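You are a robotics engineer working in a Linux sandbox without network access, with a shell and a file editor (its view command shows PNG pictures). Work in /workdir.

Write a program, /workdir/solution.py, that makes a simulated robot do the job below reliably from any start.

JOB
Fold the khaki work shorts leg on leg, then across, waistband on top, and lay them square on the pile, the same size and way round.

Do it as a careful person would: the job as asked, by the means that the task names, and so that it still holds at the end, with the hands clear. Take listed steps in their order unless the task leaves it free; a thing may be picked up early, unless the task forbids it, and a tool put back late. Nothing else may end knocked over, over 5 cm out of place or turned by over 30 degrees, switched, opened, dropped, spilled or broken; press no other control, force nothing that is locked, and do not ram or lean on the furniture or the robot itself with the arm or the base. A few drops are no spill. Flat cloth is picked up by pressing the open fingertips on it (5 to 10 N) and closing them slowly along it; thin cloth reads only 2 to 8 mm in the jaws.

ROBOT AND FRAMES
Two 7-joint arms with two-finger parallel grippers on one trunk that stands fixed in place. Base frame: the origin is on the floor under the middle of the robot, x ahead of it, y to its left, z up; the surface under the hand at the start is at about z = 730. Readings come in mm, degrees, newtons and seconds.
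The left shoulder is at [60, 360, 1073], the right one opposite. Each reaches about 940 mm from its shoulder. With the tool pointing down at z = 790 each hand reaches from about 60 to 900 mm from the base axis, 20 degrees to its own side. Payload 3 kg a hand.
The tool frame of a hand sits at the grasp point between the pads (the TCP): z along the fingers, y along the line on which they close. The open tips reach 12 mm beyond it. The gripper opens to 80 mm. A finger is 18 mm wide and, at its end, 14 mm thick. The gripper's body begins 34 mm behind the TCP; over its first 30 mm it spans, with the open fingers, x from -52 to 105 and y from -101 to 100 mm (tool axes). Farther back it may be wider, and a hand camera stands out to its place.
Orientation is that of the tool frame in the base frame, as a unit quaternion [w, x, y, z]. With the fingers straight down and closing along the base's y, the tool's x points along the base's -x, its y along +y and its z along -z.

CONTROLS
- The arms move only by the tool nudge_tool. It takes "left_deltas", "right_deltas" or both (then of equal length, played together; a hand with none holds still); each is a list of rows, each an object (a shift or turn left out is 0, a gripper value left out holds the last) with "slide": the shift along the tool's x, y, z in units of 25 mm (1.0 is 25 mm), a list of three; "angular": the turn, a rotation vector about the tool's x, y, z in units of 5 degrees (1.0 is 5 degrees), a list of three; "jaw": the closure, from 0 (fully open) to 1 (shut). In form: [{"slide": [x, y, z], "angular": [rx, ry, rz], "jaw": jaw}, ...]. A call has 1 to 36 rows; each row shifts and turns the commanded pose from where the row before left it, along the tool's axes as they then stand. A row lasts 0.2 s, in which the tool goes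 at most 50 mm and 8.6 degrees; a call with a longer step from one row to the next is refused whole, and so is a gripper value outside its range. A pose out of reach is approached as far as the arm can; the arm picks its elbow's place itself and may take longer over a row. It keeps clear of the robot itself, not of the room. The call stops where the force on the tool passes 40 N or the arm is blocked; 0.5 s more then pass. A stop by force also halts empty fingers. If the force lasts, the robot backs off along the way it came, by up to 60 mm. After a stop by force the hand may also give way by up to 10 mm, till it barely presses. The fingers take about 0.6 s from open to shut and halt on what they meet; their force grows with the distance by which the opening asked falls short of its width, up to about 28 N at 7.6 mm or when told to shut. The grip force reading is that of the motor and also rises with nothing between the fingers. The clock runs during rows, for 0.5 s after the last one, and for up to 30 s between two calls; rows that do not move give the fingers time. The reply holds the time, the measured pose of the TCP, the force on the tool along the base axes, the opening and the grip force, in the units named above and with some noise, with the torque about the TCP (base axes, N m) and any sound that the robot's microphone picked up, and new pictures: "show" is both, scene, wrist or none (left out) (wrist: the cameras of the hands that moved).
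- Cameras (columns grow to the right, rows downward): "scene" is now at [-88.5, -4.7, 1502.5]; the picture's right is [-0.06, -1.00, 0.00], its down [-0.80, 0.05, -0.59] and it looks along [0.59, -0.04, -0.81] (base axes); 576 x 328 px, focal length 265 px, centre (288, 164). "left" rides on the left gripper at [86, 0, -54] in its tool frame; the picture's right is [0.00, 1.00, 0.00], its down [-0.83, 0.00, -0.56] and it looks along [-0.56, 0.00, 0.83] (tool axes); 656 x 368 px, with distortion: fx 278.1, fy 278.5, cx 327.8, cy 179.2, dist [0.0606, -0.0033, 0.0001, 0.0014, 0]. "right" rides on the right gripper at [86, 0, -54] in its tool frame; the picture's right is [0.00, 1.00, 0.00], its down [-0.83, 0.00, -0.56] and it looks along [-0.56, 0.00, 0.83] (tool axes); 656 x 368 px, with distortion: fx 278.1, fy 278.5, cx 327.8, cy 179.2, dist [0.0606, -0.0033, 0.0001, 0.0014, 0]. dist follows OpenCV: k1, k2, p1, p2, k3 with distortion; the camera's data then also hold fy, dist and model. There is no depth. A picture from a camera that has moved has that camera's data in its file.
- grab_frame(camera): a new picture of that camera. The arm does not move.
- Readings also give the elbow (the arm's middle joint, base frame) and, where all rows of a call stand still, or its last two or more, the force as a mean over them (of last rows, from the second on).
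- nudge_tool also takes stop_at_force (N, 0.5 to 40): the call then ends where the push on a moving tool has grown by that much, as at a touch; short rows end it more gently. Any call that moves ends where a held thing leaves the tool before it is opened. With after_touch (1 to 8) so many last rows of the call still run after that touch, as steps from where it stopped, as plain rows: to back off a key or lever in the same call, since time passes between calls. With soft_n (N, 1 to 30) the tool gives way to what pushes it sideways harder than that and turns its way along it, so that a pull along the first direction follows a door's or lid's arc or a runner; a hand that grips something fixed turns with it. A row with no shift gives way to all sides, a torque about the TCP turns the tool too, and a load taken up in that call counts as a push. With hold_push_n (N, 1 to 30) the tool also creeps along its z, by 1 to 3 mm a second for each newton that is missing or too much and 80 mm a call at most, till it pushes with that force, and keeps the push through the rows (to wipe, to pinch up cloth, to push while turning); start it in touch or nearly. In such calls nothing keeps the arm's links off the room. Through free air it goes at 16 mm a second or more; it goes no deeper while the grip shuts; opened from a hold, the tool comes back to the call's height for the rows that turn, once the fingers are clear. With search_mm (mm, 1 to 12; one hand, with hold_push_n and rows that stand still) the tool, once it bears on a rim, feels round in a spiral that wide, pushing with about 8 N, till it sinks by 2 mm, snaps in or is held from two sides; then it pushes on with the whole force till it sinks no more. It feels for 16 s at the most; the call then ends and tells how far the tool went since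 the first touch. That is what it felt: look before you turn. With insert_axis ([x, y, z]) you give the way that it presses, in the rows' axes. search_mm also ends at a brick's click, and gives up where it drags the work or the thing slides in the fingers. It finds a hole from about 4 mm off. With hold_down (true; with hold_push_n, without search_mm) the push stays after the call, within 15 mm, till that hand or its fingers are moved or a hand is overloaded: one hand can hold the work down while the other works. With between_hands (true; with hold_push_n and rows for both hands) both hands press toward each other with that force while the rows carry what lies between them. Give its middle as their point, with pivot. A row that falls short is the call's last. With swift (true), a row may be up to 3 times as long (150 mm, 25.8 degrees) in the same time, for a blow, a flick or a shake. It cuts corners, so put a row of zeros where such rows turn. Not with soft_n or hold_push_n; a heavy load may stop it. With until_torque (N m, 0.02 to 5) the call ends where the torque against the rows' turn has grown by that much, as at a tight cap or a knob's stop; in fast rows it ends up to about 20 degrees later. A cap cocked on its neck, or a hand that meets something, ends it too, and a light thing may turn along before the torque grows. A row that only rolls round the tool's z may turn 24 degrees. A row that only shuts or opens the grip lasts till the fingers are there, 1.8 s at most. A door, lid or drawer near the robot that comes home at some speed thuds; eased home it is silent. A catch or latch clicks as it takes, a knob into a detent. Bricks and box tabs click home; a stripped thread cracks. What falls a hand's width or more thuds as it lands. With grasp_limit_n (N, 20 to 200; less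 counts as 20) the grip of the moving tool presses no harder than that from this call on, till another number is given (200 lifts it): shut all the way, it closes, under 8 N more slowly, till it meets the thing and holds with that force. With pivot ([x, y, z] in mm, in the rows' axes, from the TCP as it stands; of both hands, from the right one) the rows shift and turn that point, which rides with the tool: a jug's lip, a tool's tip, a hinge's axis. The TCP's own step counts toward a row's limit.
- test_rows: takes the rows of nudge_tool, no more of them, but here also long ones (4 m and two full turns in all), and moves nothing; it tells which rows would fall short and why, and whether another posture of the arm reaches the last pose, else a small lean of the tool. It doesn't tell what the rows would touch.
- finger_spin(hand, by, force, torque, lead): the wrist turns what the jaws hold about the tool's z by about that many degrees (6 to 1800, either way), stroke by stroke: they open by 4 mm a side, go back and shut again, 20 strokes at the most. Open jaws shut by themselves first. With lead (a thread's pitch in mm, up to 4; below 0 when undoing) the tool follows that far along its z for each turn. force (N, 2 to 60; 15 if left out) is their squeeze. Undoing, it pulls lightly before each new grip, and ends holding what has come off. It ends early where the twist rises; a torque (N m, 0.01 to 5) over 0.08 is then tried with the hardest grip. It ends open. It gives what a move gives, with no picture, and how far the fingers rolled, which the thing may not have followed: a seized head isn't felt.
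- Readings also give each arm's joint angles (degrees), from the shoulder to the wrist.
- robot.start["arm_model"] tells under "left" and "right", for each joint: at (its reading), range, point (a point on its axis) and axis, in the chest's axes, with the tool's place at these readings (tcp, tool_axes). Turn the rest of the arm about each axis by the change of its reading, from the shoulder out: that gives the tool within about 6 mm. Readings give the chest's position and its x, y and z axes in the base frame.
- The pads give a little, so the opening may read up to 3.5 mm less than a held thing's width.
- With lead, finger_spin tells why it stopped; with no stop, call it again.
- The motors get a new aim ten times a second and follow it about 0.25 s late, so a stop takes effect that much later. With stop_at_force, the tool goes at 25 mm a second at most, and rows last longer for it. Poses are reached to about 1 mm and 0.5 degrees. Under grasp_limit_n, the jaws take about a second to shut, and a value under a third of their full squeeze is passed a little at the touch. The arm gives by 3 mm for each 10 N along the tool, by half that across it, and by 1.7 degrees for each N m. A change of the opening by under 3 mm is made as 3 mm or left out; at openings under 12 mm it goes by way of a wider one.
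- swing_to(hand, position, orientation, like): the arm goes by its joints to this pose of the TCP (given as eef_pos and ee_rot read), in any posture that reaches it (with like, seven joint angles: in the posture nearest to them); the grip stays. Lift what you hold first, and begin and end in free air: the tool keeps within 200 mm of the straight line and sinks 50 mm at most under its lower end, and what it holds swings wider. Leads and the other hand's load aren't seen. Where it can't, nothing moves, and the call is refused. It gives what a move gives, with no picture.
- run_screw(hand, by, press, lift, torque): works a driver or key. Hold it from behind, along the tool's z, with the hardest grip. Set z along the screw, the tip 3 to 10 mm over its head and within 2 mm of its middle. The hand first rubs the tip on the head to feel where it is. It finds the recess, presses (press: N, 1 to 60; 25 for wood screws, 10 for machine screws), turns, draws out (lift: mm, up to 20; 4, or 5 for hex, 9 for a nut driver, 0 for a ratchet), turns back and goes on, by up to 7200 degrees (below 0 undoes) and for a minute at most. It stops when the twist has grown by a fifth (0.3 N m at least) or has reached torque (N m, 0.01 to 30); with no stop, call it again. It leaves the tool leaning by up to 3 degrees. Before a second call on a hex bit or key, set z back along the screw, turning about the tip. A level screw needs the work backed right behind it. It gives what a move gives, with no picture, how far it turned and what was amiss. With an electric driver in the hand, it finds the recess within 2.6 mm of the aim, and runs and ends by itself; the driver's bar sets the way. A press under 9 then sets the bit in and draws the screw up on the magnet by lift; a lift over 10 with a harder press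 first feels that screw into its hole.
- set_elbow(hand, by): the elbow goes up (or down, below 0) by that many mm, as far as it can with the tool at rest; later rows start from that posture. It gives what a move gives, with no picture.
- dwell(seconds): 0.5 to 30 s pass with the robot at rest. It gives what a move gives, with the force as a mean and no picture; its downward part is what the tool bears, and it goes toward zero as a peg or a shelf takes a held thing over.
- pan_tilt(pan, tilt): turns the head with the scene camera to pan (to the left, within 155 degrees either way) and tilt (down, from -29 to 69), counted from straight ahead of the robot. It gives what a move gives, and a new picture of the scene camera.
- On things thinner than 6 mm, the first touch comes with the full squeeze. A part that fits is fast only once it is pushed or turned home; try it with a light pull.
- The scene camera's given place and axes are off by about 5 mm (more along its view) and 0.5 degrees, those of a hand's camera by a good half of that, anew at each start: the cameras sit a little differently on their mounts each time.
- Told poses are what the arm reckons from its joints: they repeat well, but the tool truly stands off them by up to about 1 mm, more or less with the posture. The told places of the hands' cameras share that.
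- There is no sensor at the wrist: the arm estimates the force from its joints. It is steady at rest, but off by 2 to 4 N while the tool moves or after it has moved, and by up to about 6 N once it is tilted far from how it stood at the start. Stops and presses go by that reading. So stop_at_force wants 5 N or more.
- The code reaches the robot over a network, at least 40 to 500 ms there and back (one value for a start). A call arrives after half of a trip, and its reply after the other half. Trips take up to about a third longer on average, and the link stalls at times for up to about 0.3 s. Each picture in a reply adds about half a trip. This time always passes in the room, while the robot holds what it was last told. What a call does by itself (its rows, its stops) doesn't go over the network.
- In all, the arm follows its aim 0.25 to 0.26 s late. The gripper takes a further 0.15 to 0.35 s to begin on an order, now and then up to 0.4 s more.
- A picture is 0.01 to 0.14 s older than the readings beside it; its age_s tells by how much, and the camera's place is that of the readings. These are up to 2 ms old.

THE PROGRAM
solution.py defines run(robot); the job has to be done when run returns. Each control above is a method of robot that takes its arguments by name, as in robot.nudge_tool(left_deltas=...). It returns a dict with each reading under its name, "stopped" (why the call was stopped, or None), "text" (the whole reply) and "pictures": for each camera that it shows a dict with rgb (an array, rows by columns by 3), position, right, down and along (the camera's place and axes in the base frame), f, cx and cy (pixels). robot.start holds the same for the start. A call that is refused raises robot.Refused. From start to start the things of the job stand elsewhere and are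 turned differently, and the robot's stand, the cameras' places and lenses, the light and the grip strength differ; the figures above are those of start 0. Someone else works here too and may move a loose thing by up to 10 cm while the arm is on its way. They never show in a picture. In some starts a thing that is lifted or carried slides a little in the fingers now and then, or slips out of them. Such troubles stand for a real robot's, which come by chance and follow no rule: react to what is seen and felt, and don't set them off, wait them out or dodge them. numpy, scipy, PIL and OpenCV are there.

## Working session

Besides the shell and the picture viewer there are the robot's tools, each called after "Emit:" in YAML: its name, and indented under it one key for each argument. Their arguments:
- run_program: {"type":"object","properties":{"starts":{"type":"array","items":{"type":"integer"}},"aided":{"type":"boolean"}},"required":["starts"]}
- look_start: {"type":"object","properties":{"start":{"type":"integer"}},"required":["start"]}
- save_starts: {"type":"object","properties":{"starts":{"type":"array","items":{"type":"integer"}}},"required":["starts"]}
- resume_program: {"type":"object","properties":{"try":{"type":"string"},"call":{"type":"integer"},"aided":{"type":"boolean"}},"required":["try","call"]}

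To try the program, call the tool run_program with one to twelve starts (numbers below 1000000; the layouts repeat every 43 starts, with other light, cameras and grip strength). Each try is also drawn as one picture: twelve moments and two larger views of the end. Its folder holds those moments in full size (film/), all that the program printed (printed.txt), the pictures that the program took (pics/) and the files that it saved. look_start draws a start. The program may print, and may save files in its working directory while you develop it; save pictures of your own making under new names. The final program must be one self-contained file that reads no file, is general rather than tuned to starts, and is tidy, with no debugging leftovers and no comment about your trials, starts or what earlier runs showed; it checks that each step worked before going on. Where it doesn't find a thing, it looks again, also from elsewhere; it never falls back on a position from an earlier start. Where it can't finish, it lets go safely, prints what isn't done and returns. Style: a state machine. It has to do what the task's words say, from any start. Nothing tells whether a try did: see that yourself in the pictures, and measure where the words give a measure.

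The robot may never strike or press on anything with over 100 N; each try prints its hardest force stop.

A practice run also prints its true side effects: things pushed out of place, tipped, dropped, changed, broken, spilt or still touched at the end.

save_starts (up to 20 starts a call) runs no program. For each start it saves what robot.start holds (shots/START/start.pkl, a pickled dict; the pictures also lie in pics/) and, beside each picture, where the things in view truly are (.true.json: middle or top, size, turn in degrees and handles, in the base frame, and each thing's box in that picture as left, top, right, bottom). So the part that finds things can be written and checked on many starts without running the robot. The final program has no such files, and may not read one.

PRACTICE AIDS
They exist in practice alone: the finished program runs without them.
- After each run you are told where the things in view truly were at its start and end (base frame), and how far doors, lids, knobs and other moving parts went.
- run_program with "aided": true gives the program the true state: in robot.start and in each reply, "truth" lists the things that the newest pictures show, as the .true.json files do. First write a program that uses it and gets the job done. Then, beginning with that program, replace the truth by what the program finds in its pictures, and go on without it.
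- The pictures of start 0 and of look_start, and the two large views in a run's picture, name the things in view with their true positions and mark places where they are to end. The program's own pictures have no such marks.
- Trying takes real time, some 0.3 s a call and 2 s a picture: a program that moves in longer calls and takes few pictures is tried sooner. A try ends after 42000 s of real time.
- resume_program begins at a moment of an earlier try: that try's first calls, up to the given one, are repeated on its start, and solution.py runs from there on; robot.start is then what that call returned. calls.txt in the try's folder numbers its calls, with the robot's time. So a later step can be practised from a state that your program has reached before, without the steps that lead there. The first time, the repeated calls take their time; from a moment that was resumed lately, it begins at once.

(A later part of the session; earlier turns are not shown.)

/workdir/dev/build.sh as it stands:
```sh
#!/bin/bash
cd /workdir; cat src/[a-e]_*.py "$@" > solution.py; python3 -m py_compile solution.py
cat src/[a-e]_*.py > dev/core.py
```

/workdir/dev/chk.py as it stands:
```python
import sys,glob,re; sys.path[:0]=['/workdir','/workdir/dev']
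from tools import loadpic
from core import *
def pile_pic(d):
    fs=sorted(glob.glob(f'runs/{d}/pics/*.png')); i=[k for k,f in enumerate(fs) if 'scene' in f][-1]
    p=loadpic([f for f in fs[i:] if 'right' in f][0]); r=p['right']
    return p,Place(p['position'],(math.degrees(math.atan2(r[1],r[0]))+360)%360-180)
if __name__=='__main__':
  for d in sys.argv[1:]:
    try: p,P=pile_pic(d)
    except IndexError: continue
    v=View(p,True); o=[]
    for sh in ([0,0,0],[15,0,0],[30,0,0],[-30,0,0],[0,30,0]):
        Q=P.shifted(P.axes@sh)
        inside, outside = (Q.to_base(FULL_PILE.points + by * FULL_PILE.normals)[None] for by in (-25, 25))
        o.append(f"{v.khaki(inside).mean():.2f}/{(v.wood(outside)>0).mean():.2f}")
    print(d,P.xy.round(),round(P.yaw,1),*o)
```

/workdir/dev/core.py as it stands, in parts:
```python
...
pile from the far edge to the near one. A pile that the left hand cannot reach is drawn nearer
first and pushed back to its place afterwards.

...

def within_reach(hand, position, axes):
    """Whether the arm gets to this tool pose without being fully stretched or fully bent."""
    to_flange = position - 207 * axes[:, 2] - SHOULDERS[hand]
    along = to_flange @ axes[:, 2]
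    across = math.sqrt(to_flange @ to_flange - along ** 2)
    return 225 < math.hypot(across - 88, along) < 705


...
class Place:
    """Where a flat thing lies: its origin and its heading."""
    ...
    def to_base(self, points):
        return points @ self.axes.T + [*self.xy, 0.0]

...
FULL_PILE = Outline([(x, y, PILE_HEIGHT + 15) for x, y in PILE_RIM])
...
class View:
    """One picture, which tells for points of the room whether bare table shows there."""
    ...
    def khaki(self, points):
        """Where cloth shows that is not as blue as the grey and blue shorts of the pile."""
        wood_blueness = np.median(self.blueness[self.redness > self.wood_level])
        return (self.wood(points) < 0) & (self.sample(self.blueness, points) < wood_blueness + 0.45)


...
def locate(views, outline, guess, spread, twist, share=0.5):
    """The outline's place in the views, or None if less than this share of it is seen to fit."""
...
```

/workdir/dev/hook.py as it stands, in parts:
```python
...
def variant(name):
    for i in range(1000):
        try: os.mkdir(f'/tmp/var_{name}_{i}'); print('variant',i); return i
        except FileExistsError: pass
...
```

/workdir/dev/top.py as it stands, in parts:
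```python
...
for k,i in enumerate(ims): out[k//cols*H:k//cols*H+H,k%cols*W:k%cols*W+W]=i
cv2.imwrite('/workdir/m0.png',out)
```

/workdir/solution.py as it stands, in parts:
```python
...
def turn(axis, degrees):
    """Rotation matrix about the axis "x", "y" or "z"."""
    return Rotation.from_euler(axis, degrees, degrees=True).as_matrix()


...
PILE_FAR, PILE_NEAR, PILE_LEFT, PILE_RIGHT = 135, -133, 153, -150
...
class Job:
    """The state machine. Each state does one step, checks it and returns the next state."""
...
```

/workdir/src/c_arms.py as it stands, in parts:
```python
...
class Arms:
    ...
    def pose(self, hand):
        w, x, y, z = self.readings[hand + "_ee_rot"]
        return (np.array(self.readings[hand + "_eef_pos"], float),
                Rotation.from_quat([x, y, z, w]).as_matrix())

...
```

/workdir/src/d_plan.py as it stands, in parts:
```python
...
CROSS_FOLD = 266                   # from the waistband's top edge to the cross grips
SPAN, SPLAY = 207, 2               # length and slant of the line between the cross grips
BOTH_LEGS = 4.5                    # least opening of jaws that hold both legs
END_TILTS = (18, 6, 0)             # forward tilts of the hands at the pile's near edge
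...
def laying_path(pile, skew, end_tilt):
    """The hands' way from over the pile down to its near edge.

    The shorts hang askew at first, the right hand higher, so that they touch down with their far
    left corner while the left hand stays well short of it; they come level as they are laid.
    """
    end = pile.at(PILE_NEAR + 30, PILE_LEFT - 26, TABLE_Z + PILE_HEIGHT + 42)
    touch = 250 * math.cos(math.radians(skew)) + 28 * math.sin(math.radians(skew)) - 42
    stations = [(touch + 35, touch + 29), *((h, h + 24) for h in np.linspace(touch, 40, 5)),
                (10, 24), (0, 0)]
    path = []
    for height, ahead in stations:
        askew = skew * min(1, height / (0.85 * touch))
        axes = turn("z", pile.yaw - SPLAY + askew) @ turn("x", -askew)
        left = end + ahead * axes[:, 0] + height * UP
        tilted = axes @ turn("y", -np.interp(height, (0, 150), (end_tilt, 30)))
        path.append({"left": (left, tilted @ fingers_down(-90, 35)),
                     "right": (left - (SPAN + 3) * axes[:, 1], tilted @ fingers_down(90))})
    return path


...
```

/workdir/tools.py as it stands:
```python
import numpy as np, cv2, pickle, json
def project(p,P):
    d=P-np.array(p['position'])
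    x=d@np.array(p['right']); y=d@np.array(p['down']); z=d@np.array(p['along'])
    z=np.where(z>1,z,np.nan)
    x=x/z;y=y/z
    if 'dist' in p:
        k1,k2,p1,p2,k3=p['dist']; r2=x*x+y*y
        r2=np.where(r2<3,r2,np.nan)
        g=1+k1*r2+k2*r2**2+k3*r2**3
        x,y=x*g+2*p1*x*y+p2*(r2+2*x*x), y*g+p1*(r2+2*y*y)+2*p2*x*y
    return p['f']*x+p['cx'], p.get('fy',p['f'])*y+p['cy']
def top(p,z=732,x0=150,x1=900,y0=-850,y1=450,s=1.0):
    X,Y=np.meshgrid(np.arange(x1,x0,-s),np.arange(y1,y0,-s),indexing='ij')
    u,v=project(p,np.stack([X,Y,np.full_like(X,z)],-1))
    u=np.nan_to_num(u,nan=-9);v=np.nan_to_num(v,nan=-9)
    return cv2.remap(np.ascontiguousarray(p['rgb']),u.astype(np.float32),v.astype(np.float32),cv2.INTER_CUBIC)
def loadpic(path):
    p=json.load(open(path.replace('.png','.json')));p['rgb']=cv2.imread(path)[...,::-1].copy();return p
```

```bash
cd /workdir; cat > dev/ontop.py <<'E'
import sys,glob,re; sys.path[:0]=['/workdir','/workdir/dev']
from tools import *
from core import Place,np,math,View
from chk import pile_pic
ims=[]
for d in sys.argv[1:]:
    fs=sorted(glob.glob(f'runs/{d}/pics/*right.png')); p=loadpic(fs[-1]); r=p['right']
    p0,P=pile_pic(d)
    if np.abs(np.array(p0['position'])-p['position']).max()>5:   # pushed back: the last look is after the push
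        from core import locate,FULL_PILE
        P1=Place(p['position'],math.degrees(math.atan2(r[1],r[0]))-180); tag='*'
    else: tag=''
    A,N=np.meshgrid(np.arange(200,-200,-1.),np.arange(210,-210,-1.),indexing='ij')
    for pic,Q,t in [(p0,P,'')]+([(p,locate([View(p,True)],FULL_PILE,P1,60,15,0.3) or P1,' pushed back')] if tag and '-p' not in d else []):
        G=Q.to_base(np.stack([A,N,np.full_like(A,775)],-1)); u,v=project(pic,G)
        m=cv2.morphologyEx(View(pic,True).khaki(G).astype(np.uint8),cv2.MORPH_OPEN,np.ones((5,5),np.uint8))
        n,lab=cv2.connectedComponents(m); m=lab==lab[200,210]
        ext=A[m].min(),A[m].max(),N[m].min(),N[m].max()
        print(f"{d}{t}: near {ext[0]:.0f} far {ext[1]:.0f} right {ext[2]:.0f} left {ext[3]:.0f} size {ext[3]-ext[2]:.0f}x{ext[1]-ext[0]:.0f}")
        im=cv2.remap(pic['rgb'],np.nan_to_num(u).astype(np.float32),np.nan_to_num(v).astype(np.float32),cv2.INTER_CUBIC)[...,::-1]
        im=(255*(im/255.)**0.7).astype(np.uint8).copy()
        for a in (139,-139):
            for n in range(-158,159,12): cv2.circle(im,(210-n,200-a),0,(255,255,255),1)
        for n in (158,-158):
            for a in range(-139,140,12): cv2.circle(im,(210-n,200-a),0,(255,255,255),1)
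        cv2.putText(im,d+t,(3,14),0,0.45,(0,255,255),1); ims.append(cv2.resize(im,None,fx=0.8,fy=0.8,interpolation=cv2.INTER_AREA))
cols=4; H,W=ims[0].shape[:2];rows=-(-len(ims)//cols);out=np.zeros((rows*H,cols*W,3),np.uint8)
for k,i in enumerate(ims): out[k//cols*H:k//cols*H+H,k%cols*W:k%cols*W+W]=i
cv2.imwrite('/workdir/m0.png',out)
E
python3 dev/ontop.py 064_start2{0,1,2,3,4,5}
```

```text
064_start20: near -144 far 135 right -155 left 156 size 311x279
064_start21: near -151 far 143 right -152 left 162 size 314x294
064_start22: near -145 far 139 right -160 left 159 size 319x284
064_start23: near -145 far 135 right -140 left 164 size 304x280
064_start24: near -146 far 135 right -155 left 159 size 314x281
064_start25: near -141 far 136 right -141 left 161 size 302x277
064_start25 pushed back: near -135 far 142 right -145 left 158 size 303x277
```

View /workdir/m0.png

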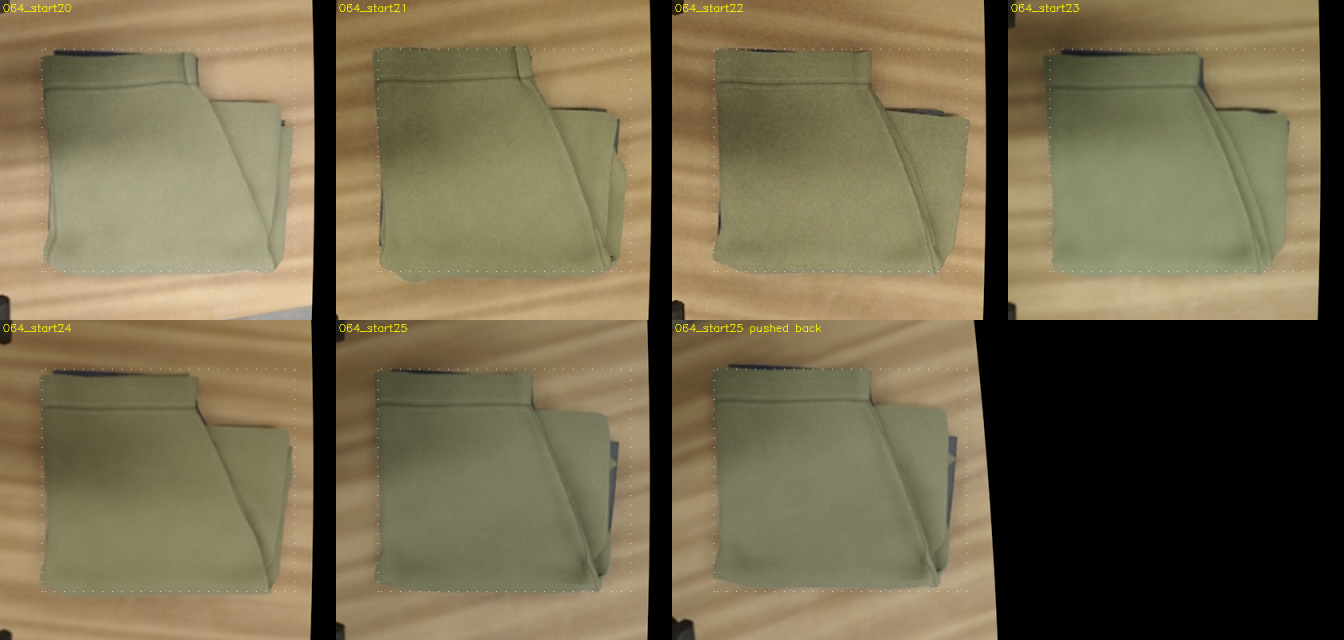

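View /workdir/runs/064_start25/film.png

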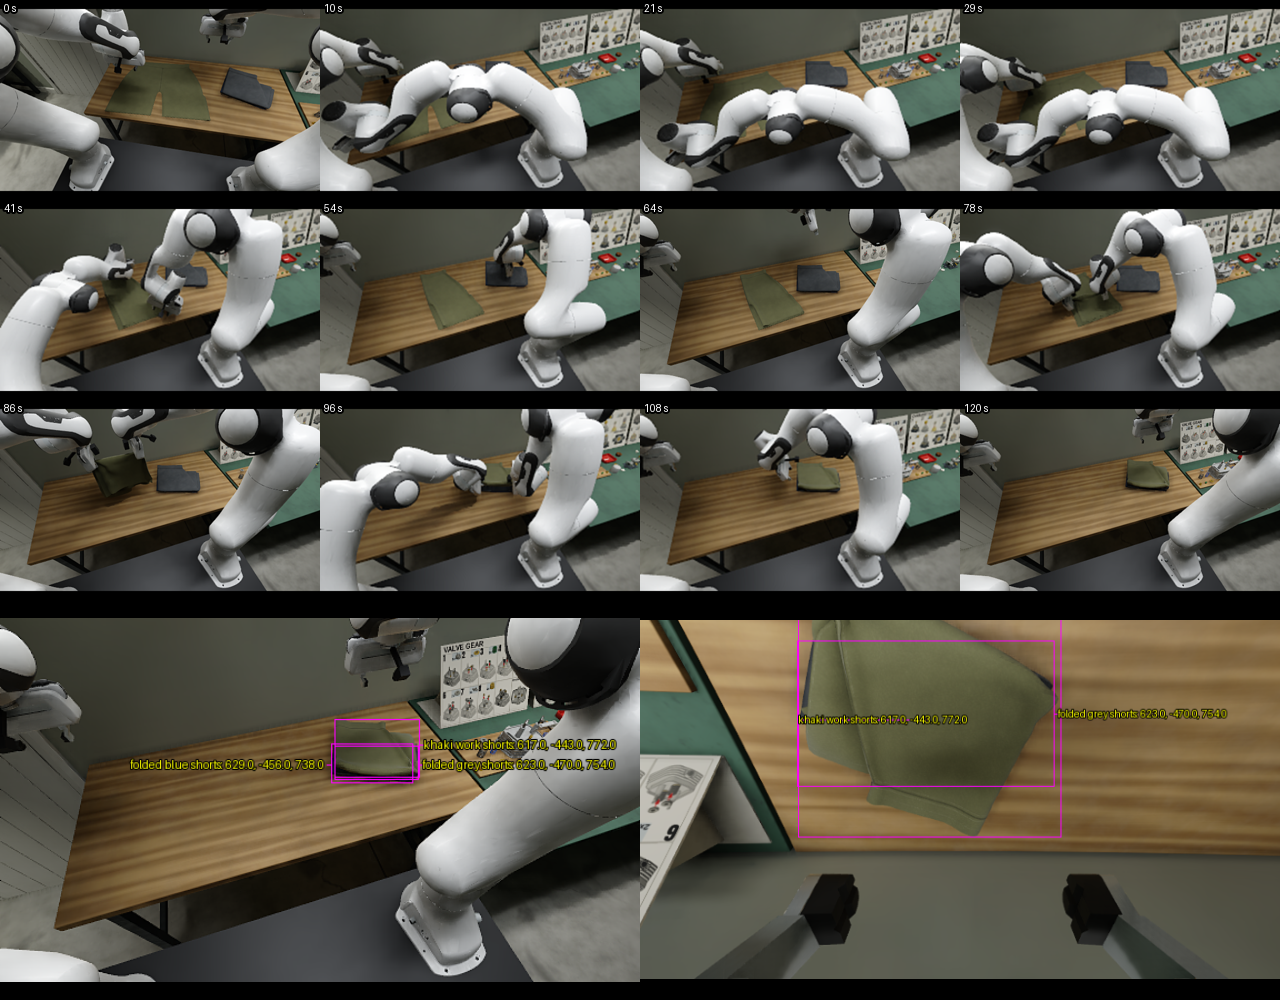

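```bash
cd /workdir; cp solution.py dev/solution_v064.py; python3 - <<'E'
def sub(f,a,b):
    s=open(f).read(); assert s.count(a)==1,(f,a,s.count(a)); open(f,'w').write(s.replace(a,b))
D='src/d_plan.py'
sub(D,'PILE_NEAR + 30, PILE_LEFT - 26,','PILE_NEAR + 30, PILE_LEFT - LAY_INSET,')
sub(D,'BOTH_LEGS = ','LAY_INSET = 26                     # from the pile\'s left edge to the left hand\nBOTH_LEGS = ')
s=open('src/c_arms.py').read(); open('src/c_arms.py','w').write('\n'+s)
E
cat > dev/base.py <<'E'
import sys,re; sys.path[:0]=['/workdir','/workdir/dev']
from chk import pile_pic
out={}
for d in sys.argv[1:]:
    L=[l.split() for l in open(f'runs/{d}/calls.txt')]
    i=max(k for k in range(len(L)-1) if L[k][3]=='grab_frame' and L[k+1][3]=='grab_frame')-1
    p,P=pile_pic(d); out[float(L[i][1])]=(tuple(float(v) for v in P.xy.round(1)),round(P.yaw,1)); print('#',d,'call',L[i][0])
print('PILES=',out)
E
python3 dev/base.py 064_start25 058_start55 064_start23 058_start50 064_start22 > dev/piles.py; cat dev/piles.py; cat > dev/cross2.py <<'E'
def cross_run(self):
    key=min(PILES,key=lambda t:abs(t-self.robot.start['clock']))
    i=variant(NAME+str(key)); v=VARIANTS[i%len(VARIANTS)]; print(v); globals().update(v)
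    self.pile=Place(*PILES[key]); arms=self.arms; arms.wall=WALLS.get(key,900)
    p,R=arms.pose('left'); yaw=math.degrees(math.atan2(-R[1,0],-R[0,0]))+90
    self.shorts=Place(p+turn('z',yaw)@[CROSS_FOLD,0,0],yaw)
    self.pile_seen_by_head=lambda:None
    _ls=laying_skew
    globals()['laying_skew']=lambda *a:_ls(*a) or 30
    s=self.take_across
    while s!=self.return_pile: s=s()
Job.run=cross_run
E
cat > dev/v1.py <<'E'
NAME='splay1'; WALLS={}
VARIANTS=[dict(SPLAY=2,LAY_INSET=31),dict(SPLAY=3.5,LAY_INSET=29)]
E
dev/build.sh dev/hook.py dev/cross2.py dev/piles.py dev/v1.py
```

```text
# 064_start25 call 38
# 058_start55 call 30
# 064_start23 call 39
# 058_start50 call 30
# 064_start22 call 30
PILES= {67.1: ((620.2, -393.4), -16.9), 57.1: ((480.1, -549.8), -11.7), 72.8: ((563.3, -522.4), -7.0), 53.5: ((564.1, -534.0), -3.4), 65.6: ((597.3, -515.5), 5.5)}
```

```bash
cd /workdir; cat dev/build.sh; cat dev/v1.py; cat dev/cross2.py; wc -l src/*.py; grep -n "SPLAY\|LAY_INSET" src/*.py
```

```text
#!/bin/bash
cd /workdir; cat src/[a-e]_*.py "$@" > solution.py; python3 -m py_compile solution.py
cat src/[a-e]_*.py > dev/core.py
NAME='splay1'; WALLS={}
VARIANTS=[dict(SPLAY=2,LAY_INSET=31),dict(SPLAY=3.5,LAY_INSET=29)]
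def cross_run(self):
    key=min(PILES,key=lambda t:abs(t-self.robot.start['clock']))
    i=variant(NAME+str(key)); v=VARIANTS[i%len(VARIANTS)]; print(v); globals().update(v)
    self.pile=Place(*PILES[key]); arms=self.arms; arms.wall=WALLS.get(key,900)
    p,R=arms.pose('left'); yaw=math.degrees(math.atan2(-R[1,0],-R[0,0]))+90
    self.shorts=Place(p+turn('z',yaw)@[CROSS_FOLD,0,0],yaw)
    self.pile_seen_by_head=lambda:None
    _ls=laying_skew
    globals()['laying_skew']=lambda *a:_ls(*a) or 30
    s=self.take_across
    while s!=self.return_pile: s=s()
Job.run=cross_run
  128 src/a_head.py
  121 src/b_vision.py
  125 src/c_arms.py
  176 src/d_plan.py
  280 src/e_job.py
  830 total
src/d_plan.py:15:SPAN, SPLAY = 207, 2               # length and slant of the line between the cross grips
src/d_plan.py:16:LAY_INSET = 26                     # from the pile's left edge to the left hand
src/d_plan.py:118:    axes = turn("z", shorts.yaw - SPLAY)
src/d_plan.py:129:    end = pile.at(PILE_NEAR + 30, PILE_LEFT - LAY_INSET, TABLE_Z + PILE_HEIGHT + 42)
src/d_plan.py:136:        axes = turn("z", pile.yaw - SPLAY + askew) @ turn("x", -askew)
```

```bash
cd /workdir; cat src/a_head.py src/b_vision.py src/c_arms.py
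```

```text
"""Fold the khaki shorts leg on leg, then across, and lay them square on the pile.

The left leg is folded onto the right one by its two outer corners. Both hands then pinch the
piece along the line of the cross fold, lift it so that it hangs double, and lay it down on the
pile from the far edge to the near one. A pile that the left hand cannot reach is drawn nearer
first and pushed back to its place afterwards.

Lengths are in mm, angles in degrees, forces in N. A garment's own frame has x toward its
waistband and y to the left.
"""
import contextlib
import math

import cv2
import numpy as np
from scipy.spatial.transform import Rotation

HANDS = ("left", "right")
TABLE_Z = 730
UP = np.array([0.0, 0.0, 1.0])
SHOULDERS = {"left": np.array([60.0, 360.0, 1073.0]), "right": np.array([60.0, -360.0, 1073.0])}
GRIPPER = np.array([(x, y, z) for x in (-52, 105) for y in (-101, 101) for z in (-34, -100)]
                   + [(0, -54, 12), (0, 54, 12)])


class Trouble(Exception):
    """A step did not work out."""


class CutShort(Trouble):
    """A move ended early, out of reach or because the cloth left a hand."""


# ---------------------------------------------------------------- geometry

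def turn(axis, degrees):
    """Rotation matrix about the axis "x", "y" or "z"."""
    return Rotation.from_euler(axis, degrees, degrees=True).as_matrix()


def fingers_down(yaw=0.0, lean=0.0):
    """Tool axes with the hand camera facing the heading yaw and the tips leaning that way."""
    return turn("z", yaw) @ turn("y", -lean) @ np.diag([-1.0, 1.0, -1.0])


def within_reach(hand, position, axes):
    """Whether the arm gets to this tool pose without being fully stretched or fully bent."""
    to_flange = position - 207 * axes[:, 2] - SHOULDERS[hand]
    along = to_flange @ axes[:, 2]
    across = math.sqrt(to_flange @ to_flange - along ** 2)
    return 225 < math.hypot(across - 88, along) < 705


def front_of(pose):
    """How far ahead the gripper extends in this pose."""
    position, axes = pose
    return (position + GRIPPER @ axes.T)[:, 0].max()


def moved(pose, by):
    return pose[0] + by, pose[1]


class Place:
    """Where a flat thing lies: its origin and its heading."""

    def __init__(self, xy, yaw):
        self.xy = np.array(xy[:2], float)
        self.yaw = float(yaw)
        self.axes = turn("z", yaw)

    def at(self, x, y, z=0.0):
        """A point of the thing's own frame, in the base frame."""
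        return self.axes @ [x, y, z] + [*self.xy, 0.0]

    def to_base(self, points):
        return points @ self.axes.T + [*self.xy, 0.0]

    def to_own(self, points):
        return (points - np.array([*self.xy, 0.0])) @ self.axes

    def shifted(self, by):
        return Place(self.xy + by[:2], self.yaw)


class Outline:
    """Evenly spread points on a thing's rim, given anticlockwise as (x, y, height over the table)."""

    SPACING = 5.0

    def __init__(self, corners):
        corners = np.array(corners, float) + [0, 0, TABLE_Z]
        points, normals = [], []
        for start, end in zip(corners, corners[1:]):
            dx, dy = (end - start)[:2]
            length = math.hypot(dx, dy)
            count = max(1, round(length / self.SPACING))
            points += [start + (end - start) * (i + 0.5) / count for i in range(count)]
            normals += [[dy / length, -dx / length, 0.0]] * count
        self.points, self.normals = np.array(points), np.array(normals)


def mirrored(corners):
    return [(x, -y, height) for x, y, height in reversed(corners)]


# The open shorts, from the middle of the waistband.
LENGTH, WAIST, HEM = 479, 196, 317
LEFT_HALF = [(0, 0, 4), (0, 140, 6), (0, WAIST, 13), (-44, 199, 9), (-101, 233, 5), (-167, 260, 4),
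             (-217, 273, 4), (-287, 285, 4), (-319, 302, 4), (-LENGTH, HEM, 4), (-LENGTH, 190, 4),
             (-LENGTH, 31, 4), (-307, 14, 4), (-295, 0, 4)]
OPEN_SHORTS = Outline(LEFT_HALF + mirrored(LEFT_HALF)[1:])
LEFT_WAIST, RIGHT_WAIST = Outline(LEFT_HALF[:6]), Outline(mirrored(LEFT_HALF[:6]))
LEFT_HEM, RIGHT_HEM = Outline(LEFT_HALF[8:11]), Outline(mirrored(LEFT_HALF[8:11]))

# The shorts folded leg on leg, in the same frame.
FOLD_EDGE = -7
HALVED_SHORTS = Outline([(0, -WAIST, 22), (0, FOLD_EDGE, 18), (-295, FOLD_EDGE, 8)]
                        + mirrored(LEFT_HALF[3:-1]) + [(0, -WAIST, 12)])

# The pile, from its middle: the waistband lies at the far edge, the legs show on the right.
PILE_HEIGHT = 32
PILE_FAR, PILE_NEAR, PILE_LEFT, PILE_RIGHT = 135, -133, 153, -150
PILE_RIM = [(130, -37), (PILE_FAR + 5, PILE_LEFT), (-128, PILE_LEFT + 3), (PILE_NEAR, -118),
            (-100, -134), (46, PILE_RIGHT), (63, -132), (62, -56), (90, -39), (130, -37)]
PILE = Outline([(x, y, PILE_HEIGHT - 6) for x, y in PILE_RIM])
FULL_PILE = Outline([(x, y, PILE_HEIGHT + 15) for x, y in PILE_RIM])


# ---------------------------------------------------------------- vision

class View:
    """One picture, which tells for points of the room whether bare table shows there."""

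    def __init__(self, picture, on_hand):
        self.camera = picture
        self.blur = 5 if on_hand else 14
        logs = np.log(cv2.GaussianBlur(picture["rgb"].astype(np.float32), (0, 0), 0.8) + 3)
        self.redness = logs[..., 0] - logs[..., 1]
        self.blueness = logs[..., 2] - logs[..., 1]
        self.wood_level = self._wood_level()

    def _wood_level(self):
        """The redness that parts the wood from cloth in this light."""
        values = self.redness.clip(-0.15, 0.6)
        level = 0.2
        for _ in range(10):
            low, high = values[values <= level], values[values > level]
            if min(len(low), len(high)) < 100:
                break
            level = min((np.median(low) + np.median(high)) / 2, np.median(low) + 0.16)
        return level

    def sample(self, image, points):
        """The image's values where the points (rows by columns by 3) show, NaN out of sight."""
        camera = self.camera
        rays = points - np.array(camera["position"])
        depth = np.maximum(rays @ np.array(camera["along"]), 1e-3)
        x, y = rays @ np.array(camera["right"]) / depth, rays @ np.array(camera["down"]) / depth
        k1, k2, p1, p2, k3 = camera.get("dist", [0] * 5)
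        r2 = np.minimum(x * x + y * y, 4.0)
        gain = 1 + r2 * (k1 + r2 * (k2 + r2 * k3))
        column = camera["cx"] + camera["f"] * (x * gain + 2 * p1 * x * y + p2 * (r2 + 2 * x * x))
        row = camera["cy"] + camera.get("fy", camera["f"]) * (
            y * gain + 2 * p2 * x * y + p1 * (r2 + 2 * y * y))
        column, row = (np.where(r2 < 4.0, v, -9).astype(np.float32) for v in (column, row))
        return cv2.remap(image, column, row, cv2.INTER_LINEAR, borderValue=math.nan)

    def wood(self, points):
        """1 where the table shows, -1 where something else does, 0 out of sight."""
        return np.nan_to_num(np.tanh((self.sample(self.redness, points) - self.wood_level) / 0.04))

    def khaki(self, points):
        """Where cloth shows that is not as blue as the grey and blue shorts of the pile."""
        wood_blueness = np.median(self.blueness[self.redness > self.wood_level])
        return (self.wood(points) < 0) & (self.sample(self.blueness, points) < wood_blueness + 0.45)


def search(view, outline, guess, spread, twist):
    """The place near the guess at which the outline best parts cloth from wood."""
    cell, band = 3.0, (0.5 * view.blur, view.blur, 1.5 * view.blur)
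    middle = outline.points.mean(axis=0)
    radius = int(np.linalg.norm(outline.points - middle, axis=1).max() / cell) + 9
    steps = np.arange(-radius - int(spread / cell), radius + int(spread / cell) + 1) * cell
    grid = np.stack(np.meshgrid(steps, steps, [0.0], indexing="ij"), axis=-1)[:, :, 0]
    centre = guess.to_base(middle)
    wood = view.wood(grid + centre).astype(np.float32)
    best_score, best = -math.inf, guess
    for yaw in guess.yaw + np.linspace(-twist, twist, 2 * math.ceil(twist / 2.5) + 1):
        axes = turn("z", yaw)
        kernel = np.zeros((2 * radius + 1, 2 * radius + 1), np.float32)
        for offset in band + tuple(-v for v in band):
            cells = (outline.points - middle + offset * outline.normals) @ axes.T / cell
            rows, columns = np.round(cells[:, :2].T).astype(int) + radius
            np.add.at(kernel, (rows, columns), np.sign(offset))
        scores = cv2.matchTemplate(wood, kernel, cv2.TM_CCORR)
        if scores.max() > best_score:
            row, column = np.unravel_index(scores.argmax(), scores.shape)
            found = centre + grid[row + radius, column + radius]
            best_score, best = scores.max(), Place(found - axes @ middle, yaw)
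    return best


def rim_offsets(view, outline, place, window):
    """How far outside each point of the outline the cloth ends; NaN where no rim shows."""
    side = view.blur
    offsets = np.arange(-window - side, window + side) + 0.5
    normals = outline.normals @ place.axes.T
    wood = view.wood(place.to_base(outline.points)[:, None] + offsets[:, None] * normals[:, None])
    sums = np.pad(wood.cumsum(axis=1), ((0, 0), (1, 0)))
    steps = (sums[:, 2 * side:] - 2 * sums[:, side:-side] + sums[:, :-2 * side]) / (2 * side)
    return np.where(steps.max(axis=1) > 0.6, steps.argmax(axis=1) - window, np.nan)


def locate(views, outline, guess, spread, twist, share=0.5):
    """The outline's place in the views, or None if less than this share of it is seen to fit."""
    place = search(views[0], outline, guess, spread, twist)
    middle = outline.points.mean(axis=0)
    arms = outline.points - middle
    levers = arms[:, 0] * outline.normals[:, 1] - arms[:, 1] * outline.normals[:, 0]
    effects = np.tile(np.column_stack([outline.normals[:, :2], levers / 100]), (len(views), 1))
    for window in (14, 14, 10, 10, 10):
        offsets = np.concatenate([rim_offsets(view, outline, place, window) for view in views])
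        weights = np.nan_to_num(1 / (1 + (offsets / (0.4 * window)) ** 2))
        weighted = effects.T * weights
        dx, dy, twisted = np.linalg.solve(weighted @ effects + np.eye(3),
                                          weighted @ np.nan_to_num(offsets))
        yaw = place.yaw + math.degrees(twisted / 100)
        place = Place(place.to_base(middle + [dx, dy, 0]) - turn("z", yaw) @ middle, yaw)
    fits = (np.abs(offsets) <= views[0].blur).reshape(len(views), -1).any(axis=0)
    normals = outline.normals[fits, :2]
    pinned_both_ways = np.linalg.eigvalsh(normals.T @ normals)[0] * Outline.SPACING > 15
    return place if fits.mean() >= share and pinned_both_ways else None



def find_wall(view):
    """How far ahead the table ends at the wall, or None if that is not seen."""
    ahead, side = np.arange(600.0, 1200.0, 2), view.blur
    grid = np.stack(np.meshgrid(ahead, np.arange(-900.0, 400.0, 10), [TABLE_Z], indexing="ij"), axis=-1)
    sums = np.pad(view.wood(grid[:, :, 0]).sum(axis=1).cumsum(), (1, 0))
    steps = (2 * sums[side:-side] - sums[2 * side:] - sums[:-2 * side]) / (2 * side)
    return ahead[steps.argmax() + side] if steps.max() > 25 else None


def lies_square(view, pile):
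    """Whether the khaki's rim keeps within 25 mm of the pile's all round."""
    inside, outside = (pile.to_base(FULL_PILE.points + by * FULL_PILE.normals)[None] for by in (-25, 25))
    return view.khaki(inside).mean() > 0.9 and (view.wood(outside) > 0).mean() > 0.9


# ---------------------------------------------------------------- arms

class Arms:
    """Moves the hands through waypoints, each a dict of hand: (position, axes)."""

    MAX_ROWS = 36
    EASY_POSTURE = [0, 0, 0, 120, 0, 55, -45]

    def __init__(self, robot):
        self.robot = robot
        self.readings = robot.start
        self.wall = None

    def pose(self, hand):
        w, x, y, z = self.readings[hand + "_ee_rot"]
        return (np.array(self.readings[hand + "_eef_pos"], float),
                Rotation.from_quat([x, y, z, w]).as_matrix())

    def distance(self, hand, position):
        return np.linalg.norm(self.pose(hand)[0] - position)

    def holds_cloth(self, hand, thickness=1.0):
        return thickness <= self.readings[hand + "_width"] < 20

    def view(self, camera):
        return View(self.robot.grab_frame(camera=camera)["pictures"][camera], camera in HANDS)

    def head_view(self, pan):
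        return View(self.robot.pan_tilt(pan=pan, tilt=52)["pictures"]["scene"], on_hand=False)

    def travel(self, poses):
        """Go through free air with open hands; an arm that has wound itself up swings there."""
        self.move(poses, step=40, slack=math.inf, opening=80)
        for hand, (position, axes) in poses.items():
            if self.distance(hand, position) > 15:
                self.move({hand: (position, axes)}, step=40, slack=math.inf)
            if self.distance(hand, position) > 15:
                x, y, z, w = Rotation.from_matrix(axes).as_quat()
                self.readings = self.robot.swing_to(hand=hand, position=position.tolist(),
                                                    orientation=[w, x, y, z], like=self.EASY_POSTURE)

    def move(self, *waypoints, step=30, slack=10, opening=None):
        """Go through the waypoints by at most step mm a row, and arrive within slack mm."""
        path = self._path(waypoints, step)
        while path:
            part = path[:math.ceil(len(path) / math.ceil(len(path) / self.MAX_ROWS))]
            rows = {hand + "_deltas": self._rows(hand, part, opening) for hand in part[0]}
            self.readings = self.robot.nudge_tool(**rows)
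            stopped = self.readings["stopped"]
            if not stopped:
                for hand, (position, _) in part[-1].items():
                    if self.distance(hand, position) > slack:
                        raise CutShort(f"the {hand} hand did not get to {position.round()}")
                path = path[len(part):]
            elif "held thing" not in stopped:
                raise Trouble(stopped)
            elif all(map(self.holds_cloth, part[0])):
                path = path[self.nearest(part) + 1:]  # the cloth has only settled in the jaws
            else:
                raise CutShort(stopped)

    def retrace(self, waypoints):
        """Go back through those of the waypoints that the hands have passed."""
        for poses in waypoints[self.nearest(waypoints)::-1]:
            with contextlib.suppress(Trouble):
                self.move(poses, step=15)

    def nearest(self, waypoints):
        """The index of the waypoint that the hands are nearest to."""
        return int(np.argmin([sum(self.distance(hand, pose[0]) for hand, pose in poses.items())
                              for poses in waypoints]))

    def _path(self, waypoints, step):
        """The waypoints cut into steps that one row can make."""
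        path = [{hand: self.pose(hand) for hand in waypoints[0]}]
        for goal in waypoints:
            start = path[-1]
            shifts = {hand: goal[hand][0] - start[hand][0] for hand in start}
            turns = {hand: Rotation.from_matrix(start[hand][1].T @ goal[hand][1]) for hand in start}
            count = max(1, *(math.ceil(np.linalg.norm(shift) / step) for shift in shifts.values()),
                        *(math.ceil(math.degrees(t.magnitude()) / 6.5) for t in turns.values()))
            for share in np.arange(1, count + 1) / count:
                path.append({hand: (position + share * shifts[hand], axes @ Rotation.from_rotvec(
                    share * turns[hand].as_rotvec()).as_matrix())
                    for hand, (position, axes) in start.items()})
        return [{hand: self._off_wall(pose) for hand, pose in poses.items()} for poses in path[1:]]

    def _off_wall(self, pose):
        return moved(pose, [min(0, self.wall - 8 - front_of(pose)), 0, 0]) if self.wall else pose

    def _rows(self, hand, path, opening):
        position, axes = self.pose(hand)
        jaw = {} if opening is None else {"jaw": 1 - opening / 80}
        rows = []
        for poses in path:
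            goal, goal_axes = poses[hand]
            angles = Rotation.from_matrix(axes.T @ goal_axes).as_rotvec(degrees=True)
            rows.append({"slide": (axes.T @ (goal - position) / 25).tolist(),
                         "angular": (angles / 5).tolist(), **jaw})
            position, axes = goal, goal_axes
        return rows

    def set_jaws(self, hands, openings, **options):
        rows = [{"jaw": float(1 - opening / 80)} for opening in openings]
        self.readings = self.robot.nudge_tool(**{hand + "_deltas": rows for hand in hands}, **options)

    def pinch(self, poses, opening, push, rows):
        """Press the open fingertips on the cloth under these poses and close them along it."""
        self.move({hand: moved(pose, 35 * UP) for hand, pose in poses.items()}, opening=opening)
        self.move(poses)
        self.set_jaws(poses, [opening] * 10, hold_push_n=push)
        # Under a grasp limit the jaws squeeze on instead of halting on a loose bunch of cloth.
        self.set_jaws(poses, [*np.linspace(opening, 20, rows + 1)[1:], 0, 0],
                      hold_push_n=push, grasp_limit_n=25)
        self.set_jaws(poses, [0, 0])

    def slide(self, poses, shift, sink):
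        """Press the open fingertips on the cloth under these poses and slide it over the table."""
        self.move({hand: moved(pose, 60 * UP) for hand, pose in poses.items()}, poses)
        self.set_jaws(poses, [80] * 12, hold_push_n=6)
        for by, step in ((-sink * UP, 30), (shift, 6), (80 * UP, 30)):
            self.move({hand: moved(self.pose(hand), by) for hand in poses}, step=step, slack=20)
```

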